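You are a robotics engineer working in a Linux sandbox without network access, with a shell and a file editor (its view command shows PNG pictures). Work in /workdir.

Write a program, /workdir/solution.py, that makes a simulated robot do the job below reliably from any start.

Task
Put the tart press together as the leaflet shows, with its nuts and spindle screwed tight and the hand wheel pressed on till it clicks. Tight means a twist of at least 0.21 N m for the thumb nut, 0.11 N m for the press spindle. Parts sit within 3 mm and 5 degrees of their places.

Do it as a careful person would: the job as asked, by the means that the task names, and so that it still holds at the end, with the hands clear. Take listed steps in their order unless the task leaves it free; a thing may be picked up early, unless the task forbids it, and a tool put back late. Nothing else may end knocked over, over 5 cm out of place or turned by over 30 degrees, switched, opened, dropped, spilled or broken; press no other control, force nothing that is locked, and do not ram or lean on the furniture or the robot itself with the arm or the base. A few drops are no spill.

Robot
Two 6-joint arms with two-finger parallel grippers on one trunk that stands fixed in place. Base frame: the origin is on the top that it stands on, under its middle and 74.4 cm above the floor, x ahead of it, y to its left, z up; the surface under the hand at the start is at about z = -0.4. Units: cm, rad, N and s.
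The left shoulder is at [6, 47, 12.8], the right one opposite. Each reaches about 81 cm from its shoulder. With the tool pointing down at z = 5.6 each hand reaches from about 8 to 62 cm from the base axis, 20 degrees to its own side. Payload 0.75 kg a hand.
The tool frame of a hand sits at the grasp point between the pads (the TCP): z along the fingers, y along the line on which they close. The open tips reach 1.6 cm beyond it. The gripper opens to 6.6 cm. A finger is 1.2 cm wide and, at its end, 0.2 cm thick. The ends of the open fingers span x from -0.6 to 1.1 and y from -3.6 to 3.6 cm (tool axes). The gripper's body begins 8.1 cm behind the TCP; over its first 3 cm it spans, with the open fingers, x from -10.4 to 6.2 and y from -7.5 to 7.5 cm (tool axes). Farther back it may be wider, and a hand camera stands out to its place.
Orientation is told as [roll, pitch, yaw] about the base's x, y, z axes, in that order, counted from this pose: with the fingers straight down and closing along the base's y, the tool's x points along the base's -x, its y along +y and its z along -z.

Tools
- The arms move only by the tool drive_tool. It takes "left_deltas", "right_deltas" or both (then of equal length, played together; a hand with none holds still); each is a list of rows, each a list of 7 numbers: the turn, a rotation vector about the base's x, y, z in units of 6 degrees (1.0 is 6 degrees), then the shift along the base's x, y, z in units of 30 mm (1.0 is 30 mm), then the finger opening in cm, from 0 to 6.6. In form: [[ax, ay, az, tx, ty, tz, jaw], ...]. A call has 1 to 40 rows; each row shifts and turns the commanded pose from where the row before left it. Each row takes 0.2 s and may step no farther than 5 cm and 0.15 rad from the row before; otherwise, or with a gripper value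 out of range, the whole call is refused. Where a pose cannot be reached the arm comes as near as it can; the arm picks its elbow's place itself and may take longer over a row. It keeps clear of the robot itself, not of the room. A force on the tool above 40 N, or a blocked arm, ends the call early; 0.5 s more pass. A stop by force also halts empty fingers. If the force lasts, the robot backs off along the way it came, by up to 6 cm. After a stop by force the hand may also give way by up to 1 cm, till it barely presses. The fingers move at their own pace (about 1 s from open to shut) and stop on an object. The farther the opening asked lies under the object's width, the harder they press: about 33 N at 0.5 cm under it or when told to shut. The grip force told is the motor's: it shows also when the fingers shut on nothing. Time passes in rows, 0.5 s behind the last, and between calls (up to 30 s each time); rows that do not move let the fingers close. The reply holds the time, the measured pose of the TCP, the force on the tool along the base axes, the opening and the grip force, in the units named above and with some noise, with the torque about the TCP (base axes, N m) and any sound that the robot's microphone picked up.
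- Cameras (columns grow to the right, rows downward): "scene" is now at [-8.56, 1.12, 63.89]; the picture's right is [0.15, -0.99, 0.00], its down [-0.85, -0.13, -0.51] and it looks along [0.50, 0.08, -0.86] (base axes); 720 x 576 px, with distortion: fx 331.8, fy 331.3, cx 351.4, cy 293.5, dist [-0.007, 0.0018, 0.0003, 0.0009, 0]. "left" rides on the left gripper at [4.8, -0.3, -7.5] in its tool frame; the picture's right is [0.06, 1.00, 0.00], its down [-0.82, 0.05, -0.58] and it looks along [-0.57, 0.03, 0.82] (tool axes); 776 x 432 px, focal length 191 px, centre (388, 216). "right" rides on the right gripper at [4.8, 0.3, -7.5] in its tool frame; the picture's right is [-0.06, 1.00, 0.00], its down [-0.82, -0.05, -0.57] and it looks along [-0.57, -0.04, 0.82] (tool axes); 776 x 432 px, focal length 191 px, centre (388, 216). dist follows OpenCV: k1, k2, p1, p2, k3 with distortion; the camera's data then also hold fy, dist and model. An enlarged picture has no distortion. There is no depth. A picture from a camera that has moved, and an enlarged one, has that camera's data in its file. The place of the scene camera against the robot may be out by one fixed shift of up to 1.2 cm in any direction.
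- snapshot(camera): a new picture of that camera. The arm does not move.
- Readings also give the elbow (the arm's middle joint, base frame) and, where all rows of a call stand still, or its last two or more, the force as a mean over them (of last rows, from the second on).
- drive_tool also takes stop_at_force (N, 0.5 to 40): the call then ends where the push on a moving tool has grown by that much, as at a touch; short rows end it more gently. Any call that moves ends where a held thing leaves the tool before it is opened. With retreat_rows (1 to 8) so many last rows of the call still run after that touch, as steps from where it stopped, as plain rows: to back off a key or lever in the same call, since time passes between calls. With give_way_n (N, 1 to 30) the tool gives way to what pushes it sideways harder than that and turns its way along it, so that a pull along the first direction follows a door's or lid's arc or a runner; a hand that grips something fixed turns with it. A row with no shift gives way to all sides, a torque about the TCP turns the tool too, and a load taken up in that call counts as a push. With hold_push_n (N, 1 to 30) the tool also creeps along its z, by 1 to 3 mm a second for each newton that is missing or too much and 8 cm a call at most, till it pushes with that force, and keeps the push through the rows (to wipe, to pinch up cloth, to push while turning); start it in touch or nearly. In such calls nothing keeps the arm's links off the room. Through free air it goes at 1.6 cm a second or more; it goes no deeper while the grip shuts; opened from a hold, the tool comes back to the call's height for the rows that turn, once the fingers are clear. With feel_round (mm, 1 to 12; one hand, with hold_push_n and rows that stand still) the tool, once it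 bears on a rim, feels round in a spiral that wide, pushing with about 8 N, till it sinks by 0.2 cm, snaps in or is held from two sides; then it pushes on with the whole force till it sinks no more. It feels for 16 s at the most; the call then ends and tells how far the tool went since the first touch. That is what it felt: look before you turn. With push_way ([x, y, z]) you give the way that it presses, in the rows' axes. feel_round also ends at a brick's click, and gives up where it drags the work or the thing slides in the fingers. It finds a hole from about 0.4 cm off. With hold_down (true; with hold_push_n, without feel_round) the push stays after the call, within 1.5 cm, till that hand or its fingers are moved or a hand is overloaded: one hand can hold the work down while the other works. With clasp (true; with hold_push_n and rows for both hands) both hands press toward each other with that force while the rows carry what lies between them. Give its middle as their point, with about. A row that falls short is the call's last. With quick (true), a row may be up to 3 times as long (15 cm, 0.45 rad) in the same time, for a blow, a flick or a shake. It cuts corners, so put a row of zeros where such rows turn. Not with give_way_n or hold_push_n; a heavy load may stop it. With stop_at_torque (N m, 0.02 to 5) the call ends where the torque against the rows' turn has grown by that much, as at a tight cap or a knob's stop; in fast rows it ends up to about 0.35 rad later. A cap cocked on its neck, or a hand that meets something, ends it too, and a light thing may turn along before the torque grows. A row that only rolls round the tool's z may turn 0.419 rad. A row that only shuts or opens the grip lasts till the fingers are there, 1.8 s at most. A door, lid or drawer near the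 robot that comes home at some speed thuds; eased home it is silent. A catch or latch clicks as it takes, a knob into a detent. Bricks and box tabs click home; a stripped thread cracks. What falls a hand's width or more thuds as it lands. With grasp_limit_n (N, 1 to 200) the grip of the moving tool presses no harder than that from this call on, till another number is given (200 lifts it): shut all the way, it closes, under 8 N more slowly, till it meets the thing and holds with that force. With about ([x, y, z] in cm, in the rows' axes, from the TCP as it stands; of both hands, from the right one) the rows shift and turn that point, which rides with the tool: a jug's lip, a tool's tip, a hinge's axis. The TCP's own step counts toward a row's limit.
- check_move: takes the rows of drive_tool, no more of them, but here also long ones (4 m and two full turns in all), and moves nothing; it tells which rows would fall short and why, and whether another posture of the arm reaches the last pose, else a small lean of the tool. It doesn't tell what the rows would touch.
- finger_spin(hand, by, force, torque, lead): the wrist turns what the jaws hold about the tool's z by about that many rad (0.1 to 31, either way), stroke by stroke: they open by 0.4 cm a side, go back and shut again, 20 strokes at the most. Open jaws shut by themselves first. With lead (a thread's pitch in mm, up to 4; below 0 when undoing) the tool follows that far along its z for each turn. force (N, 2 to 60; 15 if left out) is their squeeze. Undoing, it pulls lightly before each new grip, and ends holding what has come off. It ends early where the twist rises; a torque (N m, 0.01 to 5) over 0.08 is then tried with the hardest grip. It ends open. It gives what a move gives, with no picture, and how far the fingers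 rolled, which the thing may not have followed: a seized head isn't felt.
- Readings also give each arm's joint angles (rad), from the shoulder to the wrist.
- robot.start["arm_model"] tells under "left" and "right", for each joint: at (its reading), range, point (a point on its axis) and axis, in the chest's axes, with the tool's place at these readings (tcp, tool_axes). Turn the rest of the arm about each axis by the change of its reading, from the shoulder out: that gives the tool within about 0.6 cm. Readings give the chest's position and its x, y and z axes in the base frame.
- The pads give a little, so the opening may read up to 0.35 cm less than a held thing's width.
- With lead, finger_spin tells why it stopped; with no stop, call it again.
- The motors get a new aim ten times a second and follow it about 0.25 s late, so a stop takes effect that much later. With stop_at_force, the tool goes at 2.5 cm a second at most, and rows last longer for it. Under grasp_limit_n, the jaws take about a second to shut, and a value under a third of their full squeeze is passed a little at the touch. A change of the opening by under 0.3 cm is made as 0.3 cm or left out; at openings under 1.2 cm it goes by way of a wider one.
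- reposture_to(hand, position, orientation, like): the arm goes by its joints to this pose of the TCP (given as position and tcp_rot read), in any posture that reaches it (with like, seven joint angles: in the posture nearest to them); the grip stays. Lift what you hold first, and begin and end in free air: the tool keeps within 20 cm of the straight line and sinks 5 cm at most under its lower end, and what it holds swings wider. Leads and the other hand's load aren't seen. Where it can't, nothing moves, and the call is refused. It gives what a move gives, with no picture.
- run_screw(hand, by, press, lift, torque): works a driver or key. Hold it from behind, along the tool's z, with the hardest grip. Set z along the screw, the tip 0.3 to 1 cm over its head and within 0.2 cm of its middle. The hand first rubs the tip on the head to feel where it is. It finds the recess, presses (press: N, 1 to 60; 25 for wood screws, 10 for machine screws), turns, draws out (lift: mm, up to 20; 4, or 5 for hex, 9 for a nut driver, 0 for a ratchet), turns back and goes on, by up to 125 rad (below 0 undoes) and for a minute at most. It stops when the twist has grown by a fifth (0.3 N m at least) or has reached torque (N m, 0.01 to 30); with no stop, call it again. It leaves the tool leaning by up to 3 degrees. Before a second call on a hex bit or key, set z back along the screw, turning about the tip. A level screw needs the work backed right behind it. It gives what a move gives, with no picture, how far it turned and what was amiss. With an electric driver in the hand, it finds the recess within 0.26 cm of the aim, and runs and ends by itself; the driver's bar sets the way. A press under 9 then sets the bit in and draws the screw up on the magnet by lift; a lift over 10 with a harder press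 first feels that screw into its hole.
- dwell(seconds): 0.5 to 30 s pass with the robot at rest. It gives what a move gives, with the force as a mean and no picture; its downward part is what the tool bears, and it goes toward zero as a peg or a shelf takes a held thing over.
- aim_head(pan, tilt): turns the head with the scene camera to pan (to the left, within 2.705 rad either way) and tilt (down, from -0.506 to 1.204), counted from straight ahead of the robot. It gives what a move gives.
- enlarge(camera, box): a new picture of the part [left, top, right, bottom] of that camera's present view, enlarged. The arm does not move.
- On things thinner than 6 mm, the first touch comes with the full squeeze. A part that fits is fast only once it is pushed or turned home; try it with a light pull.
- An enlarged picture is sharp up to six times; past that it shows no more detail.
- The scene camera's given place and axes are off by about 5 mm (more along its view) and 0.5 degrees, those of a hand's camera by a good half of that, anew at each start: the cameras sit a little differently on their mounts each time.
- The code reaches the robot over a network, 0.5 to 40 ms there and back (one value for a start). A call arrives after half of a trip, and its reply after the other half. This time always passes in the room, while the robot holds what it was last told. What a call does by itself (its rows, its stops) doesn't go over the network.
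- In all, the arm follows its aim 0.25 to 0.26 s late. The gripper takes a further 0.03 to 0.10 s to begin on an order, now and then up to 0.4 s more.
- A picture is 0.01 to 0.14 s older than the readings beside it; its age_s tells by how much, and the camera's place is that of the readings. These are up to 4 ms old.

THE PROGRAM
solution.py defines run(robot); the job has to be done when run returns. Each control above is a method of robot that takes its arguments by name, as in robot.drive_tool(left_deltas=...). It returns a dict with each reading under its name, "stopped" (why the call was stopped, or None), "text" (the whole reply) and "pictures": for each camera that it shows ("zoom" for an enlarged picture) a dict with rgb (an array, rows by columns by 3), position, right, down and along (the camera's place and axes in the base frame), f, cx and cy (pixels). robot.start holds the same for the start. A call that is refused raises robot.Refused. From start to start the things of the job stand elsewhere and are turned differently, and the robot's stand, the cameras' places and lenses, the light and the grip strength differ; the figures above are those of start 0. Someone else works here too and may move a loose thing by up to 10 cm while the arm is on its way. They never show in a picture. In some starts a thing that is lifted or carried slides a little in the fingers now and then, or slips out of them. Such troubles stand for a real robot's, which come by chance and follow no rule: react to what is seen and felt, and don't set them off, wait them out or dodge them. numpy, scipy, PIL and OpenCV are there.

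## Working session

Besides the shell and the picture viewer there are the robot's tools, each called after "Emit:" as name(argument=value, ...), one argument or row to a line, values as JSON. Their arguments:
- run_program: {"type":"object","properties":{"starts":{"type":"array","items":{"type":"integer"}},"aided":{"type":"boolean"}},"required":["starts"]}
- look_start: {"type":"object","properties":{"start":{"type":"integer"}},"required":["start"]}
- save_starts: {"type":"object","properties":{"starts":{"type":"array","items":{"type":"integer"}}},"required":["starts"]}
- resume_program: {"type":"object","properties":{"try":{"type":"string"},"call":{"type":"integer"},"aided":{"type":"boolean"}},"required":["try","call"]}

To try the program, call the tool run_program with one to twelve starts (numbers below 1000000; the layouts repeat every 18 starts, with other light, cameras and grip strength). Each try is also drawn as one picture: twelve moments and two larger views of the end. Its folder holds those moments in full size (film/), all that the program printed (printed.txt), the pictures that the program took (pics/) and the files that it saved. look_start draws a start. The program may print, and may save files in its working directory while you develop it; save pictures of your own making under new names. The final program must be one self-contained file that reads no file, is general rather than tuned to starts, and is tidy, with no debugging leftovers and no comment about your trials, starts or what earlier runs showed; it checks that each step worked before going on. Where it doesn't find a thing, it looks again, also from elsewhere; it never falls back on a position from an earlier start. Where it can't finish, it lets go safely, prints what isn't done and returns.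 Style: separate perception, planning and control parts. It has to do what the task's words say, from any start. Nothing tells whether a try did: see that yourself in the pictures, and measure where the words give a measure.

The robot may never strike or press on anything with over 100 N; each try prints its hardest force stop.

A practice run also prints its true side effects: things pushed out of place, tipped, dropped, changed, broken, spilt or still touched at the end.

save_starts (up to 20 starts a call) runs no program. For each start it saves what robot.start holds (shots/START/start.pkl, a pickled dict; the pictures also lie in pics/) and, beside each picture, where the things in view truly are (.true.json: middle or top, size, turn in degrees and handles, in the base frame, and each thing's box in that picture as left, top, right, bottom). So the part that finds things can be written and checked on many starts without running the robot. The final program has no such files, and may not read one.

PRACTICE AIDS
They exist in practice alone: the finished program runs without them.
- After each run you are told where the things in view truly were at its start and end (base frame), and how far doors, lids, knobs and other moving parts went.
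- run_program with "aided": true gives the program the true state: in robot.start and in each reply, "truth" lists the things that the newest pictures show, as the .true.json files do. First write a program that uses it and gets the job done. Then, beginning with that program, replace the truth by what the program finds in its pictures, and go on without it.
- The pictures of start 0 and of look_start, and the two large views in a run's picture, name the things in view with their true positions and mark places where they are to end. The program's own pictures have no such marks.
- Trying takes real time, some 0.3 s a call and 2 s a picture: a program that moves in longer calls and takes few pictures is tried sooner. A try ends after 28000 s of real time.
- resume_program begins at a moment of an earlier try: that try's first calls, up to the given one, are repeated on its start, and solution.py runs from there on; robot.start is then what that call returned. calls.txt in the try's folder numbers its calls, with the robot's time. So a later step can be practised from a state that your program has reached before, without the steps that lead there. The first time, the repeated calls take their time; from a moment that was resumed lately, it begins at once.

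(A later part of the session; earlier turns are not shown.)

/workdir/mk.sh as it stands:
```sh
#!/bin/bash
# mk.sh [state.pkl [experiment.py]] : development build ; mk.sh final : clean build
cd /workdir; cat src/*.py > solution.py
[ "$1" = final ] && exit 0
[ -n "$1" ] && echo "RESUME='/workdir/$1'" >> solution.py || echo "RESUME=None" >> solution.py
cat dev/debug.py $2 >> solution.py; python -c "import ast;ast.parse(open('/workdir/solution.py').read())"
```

```bash
cd /workdir && cat src/i_control.py src/c_parts.py src/d_arm.py; cat dev/debug.py
```

```text
# ======================================================================
# Control
# ======================================================================

class Hand:
    """Drives one arm.  Its joints sag and stick, so each is aimed past its goal by as much as it will lag."""

    # The lags of the joints while their angles fall and while they rise, and what gravity's lever adds to them.
    LAGS = np.array([(-2.0, -2.1, -11.5, -1.4, -6.0, -2.0), (2.0, 7.7, 2.5, 1.4, 2.0, 2.0)]) * 1e-3
    SAGS = np.array([(0, -34.5, 0, -11, -4, 0), (0, -10.6, 0, -11, -4, 0)]) * 1e-3

    def __init__(self, robot, world, name):
        self.robot, self.world, self.name, self.arm = robot, world, name, world.arms[name]
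        self.aim, self.jaw = self.angles + self.lags(self.angles).mean(0), min(self.opening, 6.6)
        self.reply, self.moves, self.clicks = robot.start, 0, 0

    @property
    def angles(self):
        return self.world.angles[self.name]

    @property
    def opening(self):
        return self.world.openings[self.name]

    @property
    def tool(self):
        return self.world.pose(self.name)

    @property
    def load(self):
        return next((thing for thing in self.world.known() if thing.holder == self.name), None)

    @property
    def push(self):
        """The upward force on the tool, less the share of the false radial force that a stretched arm shows."""
        outward, _, upward = self.reply[self.name + "_ft_force"] @ about_z(self.angles[0])
        return upward - 0.2 * max(outward - 10, 0)

    @property
    def twist(self):
        """The torque with which the hand turns a thing clockwise about the vertical."""
        return self.reply[self.name + "_wrist_torque"][2]

    def lags(self, angles):
        return self.LAGS + self.SAGS * self.arm.levers(angles)

    def call(self, control, **arguments):
        self.reply = getattr(self.robot, control)(**arguments)
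        self.clicks += any(word in str(self.reply.get("heard")) for word in ("click", "snap"))
        for hand in HANDS:
            self.world.arm_moved(hand, self.world.arms[hand].read(self.reply), self.reply[hand + "_grip_width"])
        return self.reply

    def play(self, aims, most_turn=0.148, **options):
        """Plays a row for each set of angles.  Tells why the arm was stopped, if it was."""
        rows, tools = [], [self.arm.forward(aim) for aim in [self.aim, *aims]]
        for a, b in zip(tools, tools[1:]):
            turn, shift = rotation_vector(b[:3, :3] @ a[:3, :3].T), (b - a)[:3, 3]
            parts = 1 + int(max(np.linalg.norm(turn) / most_turn, np.linalg.norm(shift) / 4.95))
            rows += [[*map(float, np.r_[turn / np.radians(6), shift / 3] / parts), float(self.jaw)]] * parts
        self.aim = np.array(aims[-1])
        for first in range(0, len(rows), 40):
            stopped = self.call("drive_tool", **{self.name + "_deltas": rows[first:first + 40]}, **options)["stopped"]
            if stopped:
                self.aim, self.moves = self.angles + np.clip(0, *self.lags(self.angles)), 0
                return stopped
        return None

    def send(self, aims, **options):
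        stopped = self.play(aims, **options)
        if stopped:
            raise Setback(f"the {self.name} arm was {stopped}")

    def follow(self, corners, pace=1.0, free=True):
        """Goes through sets of angles.  In free air, where the joints end up shows where their aim truly is."""
        start = self.angles
        low, high = self.lags(start)
        aims, rising, last = [], np.clip((self.aim - start - low) / (high - low), 0, 1), start
        for angles in self._timed(np.array([start, *corners]), pace):
            moving = np.abs(angles - last) > 3e-4
            rising, last = np.where(moving, angles > last, rising), np.where(moving, angles, last)
            low, high = self.lags(angles)
            aims.append(angles + low + rising * (high - low))
        self.send(aims + aims[-1:])
        if free:
            off = np.linalg.norm(twist_between(*map(self.arm.forward, (self.angles, corners[-1]))) * (1, 1, 1, 20, 20, 20))
            lag = self.aim - self.angles
            due = np.where(np.abs(self.angles - start) > 1e-3, low + rising * (high - low), np.clip(lag, low, high))
            self.moves = 1 + self.moves * (off < 1.5)
            self.aim += (due - lag) / min(self.moves, 4)
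            if off > 3.0:
                raise Setback(f"the {self.name} arm ended {off:.0f} cm off")

    def _timed(self, corners, pace):
        """The angles at which each row ends, for a smooth start and stop."""
        dense = np.vstack([corners[:1]] + [np.linspace(a, b, 2 + int(np.abs(b - a).max() / 0.05))[1:]
                                          for a, b in zip(corners, corners[1:])])
        tools = [self.arm.forward(angles) for angles in dense]
        twists = np.array([twist_between(a, b) for a, b in zip(tools, tools[1:])])
        lengths = np.max([np.linalg.norm(twists[:, :3], axis=1) / 4.2, np.linalg.norm(twists[:, 3:], axis=1) / 0.135,
                          np.abs(np.diff(dense, axis=0)).max(1) / 0.16], 0) / pace
        stretched = np.abs(np.diff(dense[:, 1:3], axis=0)).max(1) / (0.16 * np.clip(dense[1:, 2] - self.arm.kink, 0.3, 2) ** 2)
        clock = np.r_[0, np.cumsum(np.maximum(lengths, stretched) + 1e-9)]
        count = int(np.ceil(clock[-1] + min(clock[-1], 1.6)))
        speeds = np.minimum(1, np.minimum(0.5 + 0.5 * np.arange(count), 0.25 + 0.4 * np.arange(count)[::-1]))
        times = np.cumsum(speeds) / speeds.sum() * clock[-1]
        return np.array([np.interp(times, clock, column) for column in dense.T]).T

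    def miss(self, goal, point):
        """How far a point of the tool is from where a goal puts it, and the turn that is left."""
        tool = self.tool
        return np.r_[carried(goal, point) - carried(tool, point), rotation_vector(goal[:3, :3] @ tool[:3, :3].T)]

    def _shifted_aim(self, shift, turn=0.0):
        aim = self.arm.forward(self.aim)
        angles = self.arm.solve(pose(aim[:3, 3] + shift, about_z(turn) @ aim[:3, :3]))
        if angles is None:
            raise Setback(f"the {self.name} arm reaches no farther")
        return angles

    def nudge(self, shift, turn=0.0):
        """Shifts the aim a little and turns it about the vertical, which is finer than aiming the joints anew."""
        self.send([self._shifted_aim(shift, turn)] * 2)

    def roll(self, angle, shift=0.0):
        """Turns the last joint to an angle while the aim shifts a little."""
        end = np.r_[self._shifted_aim(shift)[:5], angle]
        self.send(np.linspace(self.aim, end, 2 + int(abs(angle - self.aim[5]) / 0.39))[1:], most_turn=0.41)

    def relax(self, share=1.0):
        """Takes the strain off the joints, if one is aimed farther off than a share of what it sticks by."""
        low, high = self.lags(self.angles)
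        easy = self.angles + (low + high) / 2
        if (np.abs(self.aim - easy) > share * (high - low) / 2 + 0.003)[:5].any():
            self.send([easy])

    def set_jaw(self, opening, force=HARDEST):
        self.jaw = opening
        self.send([self.aim] * 2, grasp_limit_n=force)


# ======================================================================
# The kit
# ======================================================================

PILLARS, SEATS = (-9.7, 9.7), (-3.7, 3.7)
SHOULDER_TOP, STUD_TOP = 14.05, 16.7


def drilled(length, width, height, holes, chamfer=0.08):
    slab = Slab(length, width, height, 0.64, 0.02, [(x, radius + chamfer + 0.02) for x, radius in holes])
    return [slab] + [bore(x, radius, 0, height, chamfer) for x, radius in holes]


SHAPES = {
    "base": Shape(
        Slab(25, 11, 2.12, 0.3, 0.14, [(x, 1.05) for x in SEATS]),
        *[Lathe([(2.76, 2.12), (2.76, 2.8), (1.09, 2.8), (1.0, 2.7), (1.0, 2.2), (0, 2.2)], x) for x in SEATS],
        *[Lathe([(0.8, 2.12), (0.8, SHOULDER_TOP - 0.1), (0.7, SHOULDER_TOP), (0, SHOULDER_TOP)], x) for x in PILLARS],
        *[Lathe([(0.39, SHOULDER_TOP), (0.39, STUD_TOP - 0.1), (0.29, STUD_TOP), (0, STUD_TOP)], x, 0.015)
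          for x in PILLARS]),
    "peg": Shape(Lathe([(0, 0), (0.8, 0), (0.94, 0.14), (0.94, 1.64), (0.8, 1.78), (0, 1.78)]), reversible=True),
    "die": Shape(Lathe([(1.0, 0), (2.72, 0), (2.8, 0.08), (2.8, 2.57), (2.76, 2.61), (2.44, 2.61), (1.7, 1.22),
                        (1.14, 1.22), (1.0, 1.08), (1.0, 0)])),
    "tin": Shape(Lathe([(0, 0), (1.6, 0), (2.66, 2.07), (1.55, 0.08), (0, 0.08)], rough=0.06)),
    "spring": Shape(Lathe([(0.95, 0), (1.25, 0), (1.4, 0.15), (1.4, 6.75), (1.25, 6.9), (1.1, 6.9), (0.95, 6.75),
                           (0.95, 0)], rough=0.05, creases=False), reversible=True),
    "plate": Shape(*drilled(23.22, 5.62, 1.2, [(x, 1.22) for x in PILLARS] + [(x, 2.22) for x in SEATS]),
                   reversible=True),
    "bush": Shape(Lathe([(0.85, 0), (0.95, 0), (1.04, 0.1), (1.04, 1.2), (1.45, 1.2), (1.45, 2.2), (0.95, 2.2),
                         (0.85, 2.1), (0.85, 0)])),
    "punch": Shape(Lathe([(0, 0), (1.39, 0), (2.15, 1.7), (2.15, 3.52), (2.6, 3.52), (2.6, 4.52), (0.6, 4.52),
                          (0.6, 5.4), (0.5, 5.5), (0, 5.5)])),
    "bar": Shape(*drilled(11.01, 2.81, 1.2, [(x, 0.67) for x in SEATS]), reversible=True),
    "bridge": Shape(*drilled(23.21, 3.61, 1.6, [(x, 0.45) for x in PILLARS]),
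                    Lathe([(1.5, 1.6), (1.5, 2.34), (1.44, 2.4), (0.74, 2.4), (0.64, 2.3), (0.64, 1.6)])),
    "nut": Shape(Lathe([(0, 0), (0.9, 0), (0.9, 0.35), (1.46, 0.35), (1.46, 1.57), (0, 1.57)], rough=0.05),
                 Lathe([(0.46, 1.58), (0.38, 1.575)])),
    "spindle": Shape(Lathe([(0, 0), (0.46, 0), (0.56, 0.1), (0.56, 4.4)], rough=0.04),
                     Lathe([(0, 4.4), (1.39, 4.4), (1.39, 5.8), (0, 5.8)], rough=0.02),
                     Lathe([(0.5, 5.8), (0.5, 6.9), (0.4, 7.0), (0, 7.0)])),
    "wheel": Shape(Lathe([(0, 0), (1.37, 0), (1.37, 1.5)]),
                   Lathe([(0, 1.5), (2.76, 1.5), (2.76, 2.4), (2.46, 2.7), (1.95, 2.7), (1.75, 2.33), (0, 2.33)],
                         rough=0.05)),
    "block": Shape(*drilled(6.02, 6.02, 2.9, [(0, 0.7)])),
    "leaflet": Shape(Board(41.75, 30.2, np.pi / 6, np.linspace(0.92, 27.3, 4), np.linspace(-20.18, 20.18, 6)),
                     Board(41.75, 18, np.pi / 2)),
}

COUNTS = {"leaflet": 1, "base": 1, "peg": 2, "die": 2, "tin": 2, "spring": 2, "plate": 1, "bush": 2, "punch": 2,
          "bar": 1, "bridge": 1, "nut": 2, "spindle": 1, "wheel": 1, "block": 1}
COLOURS = {"leaflet": "printed", "base": "green", "peg": "blue", "die": "yellow", "tin": "metal", "spring": "yellow",
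           "plate": "pale", "bush": "dark", "punch": "pale", "bar": "blue", "bridge": "green", "nut": "dark",
           "spindle": "metal", "wheel": "red", "block": "brown"}

# Where a part is gripped: its width there, the height of that place, how far the fingertips go past it, the squeeze,
# and how much wider the fingers open as they come and go.
Grip = collections.namedtuple("Grip", "width height depth force slack", defaults=(1.3,))
HARDEST = 200
GRIPS = {"peg": Grip(1.88, 1.3, 0.4, HARDEST), "die": Grip(5.6, 1.6, 0.8, HARDEST), "tin": Grip(5.32, 2.0, 0.65, 6),
         "spring": Grip(2.8, 6.2, 0.7, 15), "plate": Grip(5.62, 0.7, 0.45, HARDEST), "bush": Grip(2.9, 1.8, 0.35, HARDEST),
         "punch": Grip(5.2, 4.12, 0.35, 25), "bar": Grip(2.81, 0.7, 0.45, 25), "bridge": Grip(3.61, 0.85, 0.55, HARDEST),
         "nut": Grip(2.92, 1.0, 0.6, 20), "spindle": Grip(2.78, 5.1, 0.7, HARDEST), "wheel": Grip(5.52, 2.0, 0.7, HARDEST)}
SHANK_GRIP = Grip(1.12, 2.0, 0.45, HARDEST)


# ======================================================================
# The robot's build
# ======================================================================

# Sections of a finger in tool axes: z, least and most x, and its inner and outer y beyond half the opening.
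FINGER_SECTIONS = np.array([(1.62, -0.23, 0.8, 0.0, 0.2), (-3.4, -2.0, 1.9, 0.4, 2.4),
                            (-4.6, -2.6, 2.6, 0.4, 2.7), (-7.3, -2.7, 2.5, 0.4, 2.95)])
# How far beyond its last section a fingertip touches.
TIP_PADDING = 0.18
# A finger's outline as the hand's camera sees it, and the stretches of it that serve as landmarks.
FINGER_OUTLINE = np.array([(1.91, 2.6, -4.0), (0.762, 0.169, 1.684), (0.8, -0.019, 1.603),
                           (-0.226, -0.008, 1.638), (-2.216, 0.544, -4.0)])
FINGER_STRETCHES = ((0, 0.45, 0.97, 18), (2, 0.15, 0.85, 7), (3, 0.03, 0.6, 18))
# Boxes of the gripper's body in tool axes: rail, back plate, camera, camera housing and its bracket, motors.
BODY_BOXES = (((-2.0, -7.6, -10), (2.3, 7.6, -7.2)), ((-3.3, -5.0, -10), (2.9, 5.0, -9.3)),
              ((2.3, -1.4, -9.2), (6.3, 1.4, -6.9)), ((-11.4, -2.2, -13.7), (-6.5, 2.2, -9.3)),
              ((-6.5, -2.0, -13.5), (-4.0, 2.0, -11.0)), ((-4.1, -2.2, -17), (3.0, 2.2, -9.3)))
# Boxes of the trunk and of the mast that leans back from it to the head.
TRUNK_BOXES = ([((-4.6, -4.6, 0), (4.6, 4.6, 4)), ((-3.2, -3.2, 4), (3.2, 3.2, 13))]
               + [((-0.5 - 0.29 * z, -2, z), (5.2 - 0.29 * z, 2, z + 6)) for z in range(13, 55, 6)])
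# The robot keeps its hands out of these balls round the foot of each arm.
FOOT_ZONE = np.array([(-1.6, -5.5, 6.3), (5.1, -3.7, 5.7), (5.2, 0, 5.7), (5.1, 3.7, 5.7), (-1.6, 5.5, 6.3)])
ZONE_RADIUS = 5.95


def box_corners(low, high):
    return np.array(list(itertools.product(*zip(low, high))), float)


def beam_corners(a, b, half):
    length = np.linalg.norm(b - a)
    return carried(pose(a, turn_between(UP, unit(b - a))), box_corners((-half,) * 3, (half, half, length + half)))


def finger_pieces(opening):
    """The corners of the convex pieces of both fingers."""
    return [np.array([(x, side * (opening / 2 + y), s[0]) for s in pair for x in s[1:3] for y in s[3:]])
            for side in (-1, 1) for pair in zip(FINGER_SECTIONS, FINGER_SECTIONS[1:])]


def tip_height(tool, opening):
    return carried(tool, np.concatenate(finger_pieces(opening)))[:, 2].min() - TIP_PADDING


def finger_edges(opening):
    rows = []
    for i, first, last, count in FINGER_STRETCHES:
        a, b = FINGER_OUTLINE[i:i + 2] + (0, opening / 2, 0)
        for share, mirror in itertools.product(np.linspace(first, last, count), ((1, 1, 1), (1, -1, 1))):
            rows.append(np.r_[(a + share * (b - a)) * mirror, unit(b - a) * mirror, 0, 0, 0, 1, 0])
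    return np.array(rows)


def about_y(angle):
    c, s = np.cos(angle), np.sin(angle)
    return np.array([[c, 0, s], [0, 1, 0], [-s, 0, c]])


def about_z(angle):
    c, s = np.cos(angle), np.sin(angle)
    return np.array([[c, -s, 0], [s, c, 0], [0, 0, 1]])


class Arm:
    """The kinematics of one arm.  Both arms count their six angles the same way."""

    def __init__(self, start, hand):
        self.hand, model = hand, start["arm_model"][hand]
        points = np.array(model["point"]) + start["chest position"]
        self.shoulder = points[1]
        upper, fore = points[3] - points[1], points[5] - points[3]
        self.upper, self.fore = np.linalg.norm(upper), np.linalg.norm(fore)
        self.tool = np.linalg.norm(np.array(model["tcp"]) - model["point"][5])
        self.kink = model["at"][3] - angle_between(upper, fore)
        self.limits = np.array(model["range"])[[0, 1, 3, 4, 5, 6]]

    def links(self, angles):
        """The tool's pose, and a point on each joint's axis with that axis."""
        waist = about_z(angles[0])
        forearm = waist @ about_y(angles[1] + angles[2]) @ about_z(angles[3])
        tool = forearm @ about_y(angles[4]) @ about_z(angles[5])
        elbow = self.shoulder + self.upper * waist @ about_y(angles[1] + self.kink)[:, 2]
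        wrist = elbow + self.fore * forearm[:, 2]
        points = np.array([self.shoulder, self.shoulder, elbow, wrist, wrist, wrist])
        axes = np.array([UP, waist[:, 1], waist[:, 1], forearm[:, 2], forearm[:, 1], tool[:, 2]])
        return pose(wrist + self.tool * tool[:, 2], tool), points, axes

    def forward(self, angles):
        return self.links(angles)[0]

    def jacobian(self, angles):
        tool, points, axes = self.links(angles)
        return np.vstack([np.cross(axes, tool[:3, 3] - points).T, axes.T])

    def levers(self, angles):
        """For each joint, a measure of the lever that gravity has on it."""
        tool, points, axes = self.links(angles)
        return (np.cross(UP, carried(tool, (0, 0, -10)) - points) * axes).sum(1) / (1, 40, 30, 10, 10, 1)

    def solve(self, tool):
        """The angles for a pose of the tool, elbow up and wrist bent; None beyond reach."""
        wrist = tool[:3, 3] - self.tool * tool[:3, 2] - self.shoulder
        cosine = (wrist @ wrist - self.upper ** 2 - self.fore ** 2) / (2 * self.upper * self.fore)
        if abs(cosine) >= 1:
            return None
        bend, waist = np.arccos(cosine), np.arctan2(wrist[1], wrist[0])
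        lean = (np.arctan2(np.hypot(wrist[0], wrist[1]), wrist[2])
                - np.arctan2(self.fore * np.sin(bend), self.upper + self.fore * cosine))
        rest = (about_z(waist) @ about_y(lean + bend)).T @ tool[:3, :3]
        return np.array([waist, lean - self.kink, bend + self.kink, np.arctan2(rest[1, 2], rest[0, 2]),
                         np.arccos(np.clip(rest[2, 2], -1, 1)), np.arctan2(rest[2, 1], -rest[2, 0])])

    def read(self, reply):
        """The angles that agree best with the rounded readings of both the joints and the tool."""
        angles = np.delete(reply[self.hand + "_joint angles"], 2) * ((-1, 1, 1, -1, 1, -1) if self.hand == "left" else 1)
        told, tool = read_tool(reply, self.hand), self.forward(angles)
        weights = np.array([0.08, 0.08, 0.08, 0.8, 0.8, 0.8])
        miss = np.r_[(told - tool)[:3, 3], rotation_vector(told[:3, :3] @ tool[:3, :3].T)] * weights
        slopes = self.jacobian(angles) * weights[:, None]
        return angles + np.linalg.solve(slopes.T @ slopes + np.eye(6), miss @ slopes)


class TrueArm:
    """An arm whose foot, joints and tool are off by known errors.  Angles are those that the motors tell."""

    def __init__(self, arm, foot, joint_errors, wobble):
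        self.arm, self.foot, self.joint_errors, self.wobble = arm, foot, joint_errors, wobble
        self.shoulder = carried(foot, arm.shoulder)

    def forward(self, angles):
        return self.foot @ self.arm.forward(angles + self.joint_errors(angles)) @ self.wobble

    def joints(self, angles):
        return carried(self.foot, self.arm.links(angles + self.joint_errors(angles))[1])

    def solve(self, tool):
        true = self.arm.solve(inverse(self.foot) @ tool @ inverse(self.wobble))
        return None if true is None else true - self.joint_errors(true - self.joint_errors(true))


def read_tool(reply, hand):
    """The tool's pose as the motors tell it."""
    return pose(reply[hand + "_position"], Rotation.from_euler("xyz", reply[hand + "_tcp_rot"]).as_matrix() @ FINGERS_DOWN)




# ---- development hooks
import pickle, time, traceback, os, sys
np.set_printoptions(suppress=True, linewidth=200, precision=2)
DBG = dict(n=0, t0=time.time(), t=0, pic=0)
def log(*a):
    with open('log.txt', 'a') as f: print(f"{DBG['n']}|{DBG['t']:.0f}", *a, file=f)
class Spy:
    def __init__(s, r): s.r = r; s.start = r.start; s.Refused = r.Refused
    def __getattr__(s, name):
        def f(**k):
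            DBG['n'] += 1; r = getattr(s.r, name)(**k); DBG['t'] = r.get('time_s', DBG['t'])
            odd = {a: b for a, b in r.items() if not a.startswith(('left', 'right', 'chest', 'head', 'time', 'text', 'pictures', 'truth', 'stopped', 'stops so'))}
            if r.get('stopped') or odd and name not in ('enlarge', 'snapshot') or 'sound' in r['text'] or 'hear' in r['text']:
                log('!', name, {a: b for a, b in k.items() if 'deltas' not in a}, r.get('stopped'), odd, r['text'].split('time_s')[0][:400])
            if 'truth' in r: DBG['truth'] = r['truth']
            return r
        return f
def draw(w, pic, met):
    im = pic.rgb.copy(); back = inverse(w.camera(pic))
    cv2.drawContours(im, cv2.findContours(pic.covered, cv2.RETR_LIST, cv2.CHAIN_APPROX_SIMPLE)[0], -1, (0, 160, 255), 1)
    for t in w.known():
        e = w.shown_edges(pic, t.shape, w.pose(t), t)[0]
        if not len(e): continue
        px = pic.pixels(carried(back @ w.pose(t), e[:, :3]))
        for p, k in zip(px, e[:, 9]): cv2.circle(im, tuple(np.rint(p * 8).astype(int)), 5, (255, 0, 255) if k == 1 else (0, 255, 255), -1, cv2.LINE_AA, 3)
        if t in met:
            for c, k in (((0, 0, 0), 3), ((255, 255, 255), 1)): cv2.putText(im, f'{t.kind} {met[t]:.2f}', (int(px[:, 0].min()), max(12, int(px[:, 1].min()) - 3)), 0, .42, c, k)
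    os.makedirs('ov', exist_ok=True); cv2.imwrite(f"ov/{DBG['n']:04d}.jpg", im[..., ::-1])
def wrap(cls, name, before=None, after=None):
    old = getattr(cls, name)
    def new(self, *a, **k):
        c = before(self, *a, **k) if before else None
        r = old(self, *a, **k)
        if after: after(self, r, c, *a, **k)
        return r
    setattr(cls, name, new)
U = np.array([10, 10, 10, 57.3, 57.3, 57.3])
def f1(v): return '[' + ' '.join(f'{x:.1f}' for x in v) + ']'
def told(T): return f1(np.r_[T[:3, 3] * 10, np.degrees(np.arcsin(T[:2, 2])), np.degrees(yaw_of(T))])
wrap(Worker, 'picture', after=lambda s, r, c, *a, **k: DBG.update(last=r))
def after_look(s, r, c, hand, focus=(), *a, **k):
    draw(s.world, DBG['last'], r); w = s.world
    log('  look', 'tool', f1(twist_between(c[0], hand.tool) * U), f"base {r.get(w.base, 0):.2f}", f1((twist_between(c[1], w.pose(w.base)) * U)[[0, 1, 5]]), *[f"{t.kind} {r.get(t, 0):.2f} {f1(twist_between(p, t.local) * U)}" for t, p in zip(focus, c[2])])
wrap(Worker, 'look', lambda s, hand, focus=(), *a, **k: (hand.tool, s.world.pose(s.world.base), [t.local for t in focus]), after_look)
def after_detect(s, r, c, pic, *a, **k):
    draw(s.world, pic, {}); log('detect', pic.camera, 'missing', [t.kind for t in s.world.things if not t.known], 'new', *[f'{t.kind}{f1(s.world.pose(t)[:2, 3])}' for t in s.world.known() if t not in c])
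wrap(Worker, 'detect', lambda s, *a, **k: s.world.known(), after_detect)
wrap(Worker, 'calibrate', after=lambda s, r, c, h: log('calibrated', h.name, np.degrees(s.world.mean[s.world.slots['offsets', h.name]]), s.world.mean[s.world.slots['mount', h.name]] * U, s.world.doubt(h.name) * U))
wrap(Worker, 'descend', lambda s, *a: DBG['n'], lambda s, r, c, h, t, p, z, *a: log('  desc', DBG['n'] - c, f'to {z:.2f} got {r:.2f}', f1((h.miss(t, p) * U)[[0, 1, 3, 4, 5]]), f1(h.reply[h.name + '_ft_force'])))
wrap(Fitter, 'grip', lambda s, t, c, *a: log('take', t.kind, c.hand, f'cost {c.cost:.1f}', told(c.tool), f1(s.room(s.hands[c.hand]).solve(c.tool))), lambda s, r, c, t, *a: log('  took', f'{r.opening:.2f}', r.reply[r.name + '_grip_force']))
wrap(Fitter, 'release', lambda s, h, *a: h.load, lambda s, r, c, *a: log('put', c.kind, c.holder and 'on ' + getattr(c.holder, 'kind', 'hand'), told(c.local)))
def rec(s, r, c, control, **k):
    with open('rec.pkl', 'ab') as f: pickle.dump(dict(n=DBG['n'], hand=s.name, control=control, by=sys._getframe(3).f_code.co_name, aim=s.aim.copy(), q=s.angles.copy(), tool=s.tool, load=s.load and s.load.kind, r={a: b for a, b in r.items() if a not in ('pictures', 'truth')}, k=k), f)
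wrap(Hand, 'call', after=rec)
wrap(World, 'forget', lambda s, t: log('FORGET', t.kind, told(s.pose(t))))
_si = Setback.__init__
def _sinit(s, *a): _si(s, *a); log('SETBACK', *a)
Setback.__init__ = _sinit
def save(s, *a, **k):
    w = s.world; ix = lambda h: w.things.index(h) if isinstance(h, Thing) else h
    os.makedirs('st', exist_ok=True); log('STEP', *[getattr(x, 'kind', x) for x in a])
    pickle.dump(dict(n=DBG['n'], start=s.robot.start if not os.path.exists('st/first.pkl') else None, mean=w.mean, cov=w.covariance, angles=w.angles, openings=w.openings, things=[(ix(t.holder), t.local, t.known, t.place) for t in w.things], terrain=(w.heights, w.bare), hands={n: (h.aim, h.jaw) for n, h in s.hands.items()}, done=getattr(s, 'done', None)), open(f"st/{DBG['n']}.pkl", 'wb'))
    if not os.path.exists('st/first.pkl'): os.link(f"st/{DBG['n']}.pkl", 'st/first.pkl')
def restore(robot, path):
    d = pickle.load(open(path, 'rb')); robot.start = pickle.load(open(os.path.dirname(path) + '/first.pkl', 'rb'))['start']; s = Fitter(robot); w = s.world
    w.mean, w.covariance, w.angles, w.openings, (w.heights, w.bare), DBG['n'] = d['mean'], d['cov'], d['angles'], d['openings'], d['terrain'], d['n']
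    if d['done'] is not None: s.done = d['done']
    for t, (h, t.local, t.known, t.place) in zip(w.things, d['things']): t.holder = w.things[h] if isinstance(h, int) else h
    for n, h in s.hands.items(): h.aim, h.jaw = d['hands'][n]
    return s
wrap(Fitter, 'accomplish', lambda s, st, x: s.is_done(st, x) or save(s, st, x))
wrap(Fitter, 'recover', after=lambda s, *a: save(s, 'recovered'))
wrap(Fitter, 'tighten', lambda s, *a: DBG['n'], lambda s, r, c, h, t, *a: log('tighten', r, DBG['n'] - c, h.twist, told(t.local), f'lean {np.degrees(angle_between(-h.tool[:3, 2], UP)):.0f}', f1(h.angles)))
wrap(Worker, 'rummage', after=lambda s, r, c, t, *a: t.known and log('RUMMAGED', t.kind, told(t.local)))
wrap(Fitter, 'steady', lambda s, *a: DBG['n'], lambda s, r, c, *a: DBG['n'] - c > 1 and log('  steady', DBG['n'] - c))
wrap(Fitter, 'press', after=lambda s, r, c, t, *a: log('pressed', told(t.local)))
def print(*a, **k):
    if k or not str(a[0]).startswith('Setback'): __import__('builtins').print(*a, **k)
wrap(Fitter, 'assemble', after=lambda s, *a: save(s))
_run = run
def run(robot):
    try:
        if RESUME: (globals().get('experiment') or Fitter.assemble)(restore(Spy(robot), RESUME))
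        else: _run(Spy(robot))
    except Exception: log(traceback.format_exc()[-900:]); print('EXC')
    log('END real', round(time.time() - DBG['t0']), 'cpu', round(time.process_time()))
```

```bash
cd /workdir && ./mk.sh && cat dev/dry.py dev/p2.py && cat src/f_world.py
```

```text
# planner-only dry run: python dev/dry.py layout|state.pkl ...
exec(open('/workdir/dev/p2.py').read())
class R:
    Refused=KeyboardInterrupt
    start={}
def tele(s,c,*a,**k): s.world.angles[s.name]=np.array(c[-1]); s.aim=np.array(c[-1]); s.world.openings[s.name]=s.load.grip.width if s.load else s.jaw
Hand.follow=tele; Hand.send=lambda s,*a,**k: tele(s,[s.angles]); Hand.call=lambda *a,**k: None
Worker.look=lambda s,h,f=(),*a: {t:1 for t in f}
def desc(s,h,tool,p,height,*a):
    z=max(height,0) if not (h.load and h.load.kind in('nut','spindle') and 0<height<.5) else height+.6
    q=s.room(h).arm.solve(raised(tool,z)); tele(h,[q]); h.clicks=1; return z
Worker.descend=desc
def sq(s,h,t,f): h.jaw=0; s.world.openings[h.name]=t.grip.width
Fitter.squeeze=sq
def screw(s,t,step):
    c=Planner(s.world,t).spinning(s.world.pose(t)); h=s.reach_for(t,c,SPIN_RISE); a,b=s.room(h,[t]).rolls(h.angles,openings(t.grip)[1])
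    out.append(f'(lean{np.degrees(angle_between(-c.tool[:3,2],UP)):.0f} {b-a:.1f})'); t.local[2,3]=step.foot; s.glide(h,raised(h.tool,.7))
Fitter.screw=screw
_g=Fitter.grip
def g(s,t,c):
    out.append(f"{t.kind[:3]}{c.hand[0].upper()}{np.degrees(angle_between(-c.tool[:3,2],UP)):.0f}"+(f"!{c.cost:.1f}" if c.cost>3.5 else '')+'*'*(c.grip!=GRIPS[t.kind])); return _g(s,t,c)
Fitter.grip=g
def ts(s,*a):
    s.in_doubt=False
Fitter.take_stock=ts
_r=Router.route
def rt(s):
    try: return _r(s)
    except Setback: out.append(str([(q,round(g,2),s.room.arm.forward(q)[:3,3]) for q,g in s.ends])+str(s.load and s.load.kind)+str(s.opening)); raise
Router.route=rt
P=print
print=lambda m: out[-1]==m or out.append(m)
for a in sys.argv[1:]:
    w,_=state(a) if 'pkl' in a else layout(int(a))
    if w is None: continue
    f=Fitter.__new__(Fitter); f.robot=R; f.world=w; f.hands={n:Hand(R,w,n) for n in HANDS}; f.in_doubt=False; f.last_goal=np.zeros(6); out=['']; t=time.time()
    f.assemble(); f.stand_back(); P(a,f'{time.time()-t:.0f}s','OK' if f.is_done(STEPS[-1],0) else 'FAIL',*out,flush=True)
exec(open('/workdir/dev/lib.py').read())
def state(path):
    d=pickle.load(open(path,'rb')); w=World(pickle.load(open(os.path.dirname(path)+'/first.pkl','rb'))['start'])
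    w.mean,w.covariance,w.angles,w.openings=d['mean'],d['cov'],d['angles'],d['openings']
    for t,(h,t.local,t.known,t.place) in zip(w.things,d['things']): t.holder=w.things[h] if isinstance(h,int) else h
    w.heights,w.bare=d['terrain']; return w,d['terrain']
def layout(s):
    fs=sorted(f for f in glob.glob('/workdir/runs/*/st/first.pkl') if int(f.split('start')[1].split('/')[0])%18==s and f.split('/')[-3]>'017' and '022_' not in f)
    for f in fs[::-1]:
        if pickle.load(open(f,'rb'))['n']<80: return state(f)
    f=f'/tmp/sv{s}.pkl'
    if not os.path.exists(f): return None,None
    w=World(start(s)); w.mean,w.covariance,w.angles,ts,ter=pickle.load(open(f,'rb'))
    for t,(t.local,t.known) in zip(w.things,ts):
        if t.local[2,2]>.9: t.local=upright(t.local[:3,3],yaw_of(t.local))
    w.heights,w.bare=ter; return w,ter
def recs(d):
    out=[]
    with open(d+'/rec.pkl','rb') as f:
        while True:
            try: out.append(pickle.load(f))
            except EOFError: return out
# ======================================================================
# Perception: where things, hands and cameras truly are
# ======================================================================

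MAP_LOW, MAP_SIZE = np.array([-40.0, -90.0]), (135, 200)
WALL = 100.0
MAP_CELLS = np.stack([*np.mgrid[:MAP_SIZE[0], :MAP_SIZE[1]], np.zeros(MAP_SIZE)], -1) + np.r_[MAP_LOW, 0]


class Linked:
    """A pose, and how its twist depends on the world's unknowns."""

    def __init__(self, frame, slopes):
        self.pose, self.slopes = frame, slopes

    def then(self, step):
        return Linked(self.pose @ step, adjoint(inverse(step)) @ self.slopes)

    def seen_from(self, other):
        step = inverse(other.pose) @ self.pose
        return Linked(step, self.slopes - adjoint(inverse(step)) @ other.slopes)


class Thing:
    """A part of the kit.  Its holder is the table (None), a hand's name or the base; its place is where it is fitted."""

    def __init__(self, kind, slot):
        self.kind, self.shape, self.slot = kind, SHAPES[kind], slot
        self.holder, self.local, self.known, self.place = None, np.eye(4), False, None
        self.grip, self.stopovers, self.suspect = GRIPS.get(kind), 0, False


class World:
    """One Kalman filter over the poses of all things and the errors of arms and cameras.

    Its axes are those of the base frame, but the table's top is at z = 0.  Beside it there is a map of how high
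    foreign things stand and where the table is bare, a list of the postures in which something went wrong, and one
    of the finds that a close look has refuted.
    """

    WOBBLE = np.array([0.05, 0.05, 0.05, 0.002, 0.002, 0.002])
    SEEN = 0.45

    def __init__(self, start):
        self.arms = {hand: Arm(start, hand) for hand in HANDS}
        self.angles = {hand: self.arms[hand].read(start) for hand in HANDS}
        self.openings = {hand: start[hand + "_grip_width"] for hand in HANDS}
        self.mounts = {hand: inverse(read_tool(start, hand)) @ Picture(hand, start["pictures"][hand]).stated
                       for hand in HANDS}
        spreads = {"stand": (0, 0, 0.8, 0, 0, 0), "head": (0.7, 0.7, 0.7, 0, 0, 0),
                   ("mount", "scene"): (0.4, 0.4, 0.7, 0.008, 0.008, 0.008)}
        for hand in HANDS:
            spreads["foot", hand] = (0.3, 0.3, 0.3, 0.005, 0.005, 0)
            spreads["offsets", hand] = np.radians([1.0, 1.2, 1.2, 3.0, 2.0, 2.5])
            spreads["sag", hand] = np.radians([0.1, 0.6, 0.6, 0.5, 0.5, 0.1])
            spreads["wobble", hand] = self.WOBBLE
            spreads["mount", hand] = (0.18, 0.18, 0.28, 0.005, 0.005, 0.005)
        kinds = [kind for kind, count in COUNTS.items() for _ in range(count)]
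        slots = [slice(6 * i, 6 * i + 6) for i in range(len(spreads) + len(kinds))]
        self.slots = dict(zip(spreads, slots))
        self.things = [Thing(kind, slot) for kind, slot in zip(kinds, slots[len(spreads):])]
        self.base, self.block = self.of_kind("base")[0], self.of_kind("block")[0]
        self.covariance = np.diag(np.r_[np.concatenate(list(spreads.values())), np.zeros(6 * len(kinds))] ** 2)
        self.mean = np.zeros(len(self.covariance))
        self.heights, self.bare, self.clutter = np.zeros(MAP_SIZE), np.zeros(MAP_SIZE, bool), np.zeros(MAP_SIZE, bool)
        self.mishaps, self.refuted = [], []

    def of_kind(self, kind):
        return [thing for thing in self.things if thing.kind == kind]

    def known(self):
        return [thing for thing in self.things if thing.known]

    # ---- poses

    def _table(self):
        return Linked(np.eye(4), np.zeros((6, len(self.mean))))

    def _erring(self, linked, slot):
        result = linked.then(nudged(np.eye(4), self.mean[slot]))
        result.slopes[:, slot] += np.eye(6)
        return result

    def _stand(self):
        return self._erring(self._table().then(pose(0.5 * UP)), self.slots["stand"])

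    def _foot(self, hand):
        shoulder = self.arms[hand].shoulder
        return self._erring(self._stand().then(pose(shoulder)), self.slots["foot", hand]).then(pose(-shoulder))

    def _loads(self, hand, angles):
        """For each joint, what its error grows with."""
        return np.r_[angles[0], self.arms[hand].levers(angles)[1:5], angles[5]]

    def _joint_errors(self, hand, angles):
        return self.mean[self.slots["offsets", hand]] + self.mean[self.slots["sag", hand]] * self._loads(hand, angles)

    def _tool(self, hand, angles):
        true = angles + self._joint_errors(hand, angles)
        frame = self.arms[hand].forward(true)
        result = self._foot(hand).then(frame)
        slopes = (frame[:3, :3].T @ self.arms[hand].jacobian(true).reshape(2, 3, 6)).reshape(6, 6)
        result.slopes[:, self.slots["offsets", hand]] += slopes
        result.slopes[:, self.slots["sag", hand]] += slopes * self._loads(hand, angles)
        return self._erring(result, self.slots["wobble", hand])

    def _camera(self, picture):
        if picture.camera == "scene":
            stated = self._erring(self._stand(), self.slots["head"]).then(picture.stated)
        else:
            stated = self._tool(picture.camera, self.angles[picture.camera]).then(self.mounts[picture.camera])
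        return self._erring(stated, self.slots["mount", picture.camera])

    def _link(self, body):
        if body is None:
            return self._table()
        if body in HANDS:
            return self._tool(body, self.angles[body])
        return self._erring(self._link(body.holder).then(body.local), body.slot)

    def pose(self, body):
        """The pose of a thing, or of a hand's tool."""
        return self._link(body).pose

    def camera(self, picture):
        return self._camera(picture).pose

    def foot(self, hand):
        return self._foot(hand).pose

    def kinematics(self, hand):
        """The arm with its errors as they are now known."""
        return TrueArm(self.arms[hand], self.foot(hand), functools.partial(self._joint_errors, hand),
                       nudged(np.eye(4), self.mean[self.slots["wobble", hand]]))

    def doubt(self, body, other=None):
        """The standard deviations of one body's twist as seen from another."""
        slopes = self._link(body).seen_from(self._link(other)).slopes
        return np.sqrt(np.maximum(np.diag(slopes @ self.covariance @ slopes.T), 0))

    # ---- events

    def arm_moved(self, hand, angles, opening):
        kept = np.exp(-np.abs(angles - self.angles[hand]).sum())
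        slot = self.slots["wobble", hand]
        self.mean[slot] *= kept
        self.covariance[slot] *= kept
        self.covariance[:, slot] *= kept
        self.covariance[slot, slot] += np.diag(self.WOBBLE ** 2 * (1 - kept ** 2))
        self.angles[hand], self.openings[hand] = angles, opening

    def chart(self, heights, bare):
        """Takes up a new map.  What stands in it while no part is missing is clutter."""
        self.heights, self.bare = heights, bare
        self.clutter = heights > 0 if self.known() == self.things else self.clutter | (heights == WALL)

    def put(self, thing, holder, frame, spread):
        """Starts afresh on a thing that is believed to be at the given pose."""
        thing.local, thing.holder, thing.known = inverse(self.pose(holder)) @ frame, holder, True
        self.mean[thing.slot] = self.covariance[thing.slot] = self.covariance[:, thing.slot] = 0
        self.loosen(thing, spread)

    def forget(self, thing):
        thing.holder, thing.known, thing.place = None, False, None

    def loosen(self, thing, spread):
        """Allows that a thing has shifted and turned by so much, in its holder's axes; if held, about the grip."""
        pivot = pose(UP * thing.grip.height) if thing.holder in HANDS else np.eye(4)
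        ways = adjoint(pivot) @ np.kron(np.eye(2), thing.local[:3, :3].T) * spread
        self.covariance[thing.slot, thing.slot] += ways @ ways.T

    # ---- pictures

    def robot_pieces(self, hand):
        """The corners of convex pieces that enclose an arm."""
        tool = self.pose(hand)
        shoulder, _, elbow, wrist = self.kinematics(hand).joints(self.angles[hand])[:4]
        return ([carried(tool, box_corners(*box)) for box in BODY_BOXES]
                + [beam_corners(shoulder, elbow, 3.0), beam_corners(elbow, wrist, 3.5),
                   box_corners((-6.5, -6.5, -10), (6.5, 6.5, 3)) + shoulder])

    def cover_robot(self, picture):
        back = inverse(self.camera(picture))
        for box in TRUNK_BOXES:
            picture.cover(carried(back, box_corners(*box)), 0)
        for hand in HANDS:
            pieces = [carried(self.pose(hand), piece) for piece in finger_pieces(self.openings[hand])]
            for piece in pieces + (self.robot_pieces(hand) if hand != picture.camera else []):
                picture.cover(carried(back, piece), 0.012 if hand == picture.camera else 0.006)

    def shown_edges(self, picture, shape, frame, but=None, most=300):
        """The edges of a shape at some pose that the picture can show, and their share of all that face it."""
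        camera = self.camera(picture)
        seen = inverse(camera) @ frame
        eye, middle = inverse(seen)[:3, 3], carried(seen, shape.middle)
        leeway = picture.size / 2 + 2 * shape.bound * picture.focal / max(middle[2] - shape.bound, 0.1)
        if middle[2] < -shape.bound or (np.abs(picture.pixels(middle) - picture.size / 2) > leeway).any():
            return np.zeros((0, 11)), 0.0
        edges = shape.edges(eye, float(np.clip(5 * np.linalg.norm(middle) / picture.focal, 0.02 * shape.bound + 0.06, 1)))
        lifted = edges[:, :3] + 0.05 * edges[:, 6:9]
        facing = ~shape.hides(lifted, eye)
        edges, lifted = edges[facing], carried(frame, lifted[facing])
        points = carried(seen, edges[:, :3])
        shown = picture.cells(picture.pixels(points))[2] & (points[:, 2] > 2.5)
        for other in self.known():
            if other is not but and shown.any():
                back = inverse(self.pose(other))
                shown[shown] = ~other.shape.hides(carried(back, lifted[shown]), carried(back, camera[:3, 3]))
        share = edges[shown, 9].sum() / max(edges[:, 9].sum(), 1)
        edges = edges[shown]
        return edges[np.linspace(0, len(edges) - 1, min(most, len(edges))).astype(int)], share

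    def fit_fingers(self, picture):
        """Finds how a hand's camera sits from the fingers in its picture, which must not be covered yet."""
        hand = picture.camera
        return self._fit(picture, {hand: finger_edges(self.openings[hand])}, True)[hand]

    def fit(self, picture, things, search=True, most=10):
        """Corrects the estimate by a picture.  Tells for each thing in view what share of its edges was met."""
        shown = {thing: self.shown_edges(picture, thing.shape, self.pose(thing), thing)[0] for thing in things}
        ranked = sorted(shown, key=lambda thing: -shown[thing][:, 9].sum())[:most]
        shown = {thing: shown[thing] for thing in ranked if shown[thing][:, 9].sum() >= 8}
        return self._fit(picture, shown, search) if shown else {}

    def _play(self, picture, body, edges):
        """The covariance of what a body's shape may be off by: a twist and a swelling.  Its size says little of depth."""
        size = 10 if body in HANDS else body.shape.bound
        ray = np.zeros(7)
        if body not in HANDS:
            eye = carried(inverse(self.pose(body)), self.camera(picture)[:3, 3])
            ray[:3] = (eye - body.shape.middle) * (0.03 + edges[:, 10].max()) / size
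        return np.diag(np.square([0.012] * 3 + [0.012 / size] * 3 + [0.6])) + np.outer(ray, ray)

    def _fit(self, picture, shown, search):
        prior, bodies = self.mean.copy(), list(shown)
        parts = [slice(7 * i, 7 * i + 7) for i in range(len(bodies))]
        play = block_diag(*[self._play(picture, body, shown[body]) for body in bodies])
        own, met = np.zeros(len(play)), np.ones(len(bodies))
        rounds = [None] * search + [(4.0, 2.8, 2.0), (1.6, 1.1, 0.7, 0.4, 0.2), (0.3, 0.0, 0.0)]
        for doubts in rounds:
            camera = self._camera(picture)
            links = [self._link(body).seen_from(camera) for body in bodies]
            slopes = np.concatenate([np.pad(link.slopes, ((0, 1), (0, 0))) for link in links])
            gain = self.covariance @ slopes.T
            spread = slopes @ gain + play
            outlines = [Outline(picture, nudged(link.pose, own[part][:6]), shown[body])
                        for body, link, part in zip(bodies, links, parts)]
            now = slopes @ (self.mean - prior) + own
            drawn = now * (np.arange(len(now)) % 7 < 6)
            if doubts is None:
                pull = coarse_match(picture, outlines, spread)
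            else:
                trusted = met >= self.SEEN * (doubts is rounds[-1])
                for outline in outlines:
                    outline.probe(picture, 2 * doubts[0] + 2)
                for doubt in doubts:
                    stiffness, force = np.zeros_like(spread), np.zeros(len(now))
                    for i in np.flatnonzero(trusted):
                        part = parts[i]
                        stiffness[part, part], force[part], met[i] = outlines[i].pull((now - drawn)[part], doubt)
                    softness = np.linalg.inv(np.eye(len(now)) + stiffness @ spread)
                    pull = softness @ (force + stiffness @ now)
                    now = spread @ pull
            self.mean, own = prior + gain @ pull, play @ pull
        self.covariance -= gain @ softness @ stiffness @ gain.T
        self.covariance = (self.covariance + self.covariance.T) / 2
        for thing in self.things:
            thing.local = nudged(thing.local, self.mean[thing.slot])
            self.mean[thing.slot] = 0
        return dict(zip(bodies, met))


def coarse_match(picture, outlines, spread):
    """Tries the three ways in which the outlines may be farthest off.  Gives the best as a pull on the spread."""
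    values, vectors = np.linalg.eigh(spread)
    root = vectors * np.sqrt(values)
    flow = np.concatenate([outline.flow @ root[7 * i:7 * i + 6] for i, outline in enumerate(outlines)])
    _, sizes, ways = np.linalg.svd(flow.reshape(-1, len(root)) / np.sqrt(len(flow)), full_matrices=False)
    if sizes[0] < 2.0:
        return np.zeros(len(root))
    step = max(2.0, np.cbrt(np.prod(6.4 * sizes[:3]) / 12000), sizes[0] / 10)
    counts = np.floor(3.2 * sizes[:3] / step)
    grid = np.array(list(itertools.product(*[np.arange(-n, n + 1) * step / size for n, size in zip(counts, sizes)])))
    grid = grid[np.linalg.norm(grid, axis=1) < 3.7]
    some = slice(None, None, 1 + len(flow) // 300)
    pixels, normals, weights = (np.concatenate([getattr(outline, name) for outline in outlines])[some]
                                for name in ("pixels", "normals", "weights"))
    moves = (flow[some] @ ways[:3].T).astype(np.float32)
    row, column, shown = picture.cells(pixels.astype(np.float32) + np.einsum("nij,gj->gni", moves, grid.astype(np.float32)))
    layers = picture.edge_layers(int(np.clip(max(0.8 * step, np.linalg.norm(sizes[3:])), 2, 7)))
    scores = np.where(shown, layers[layer_of(normals), row, column], 40) @ weights / weights.sum() / 255
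    best = grid[np.argmax(scores - 0.006 * (grid ** 2).sum(1))]
    return vectors @ (best @ ways[:3] / np.sqrt(values))
```

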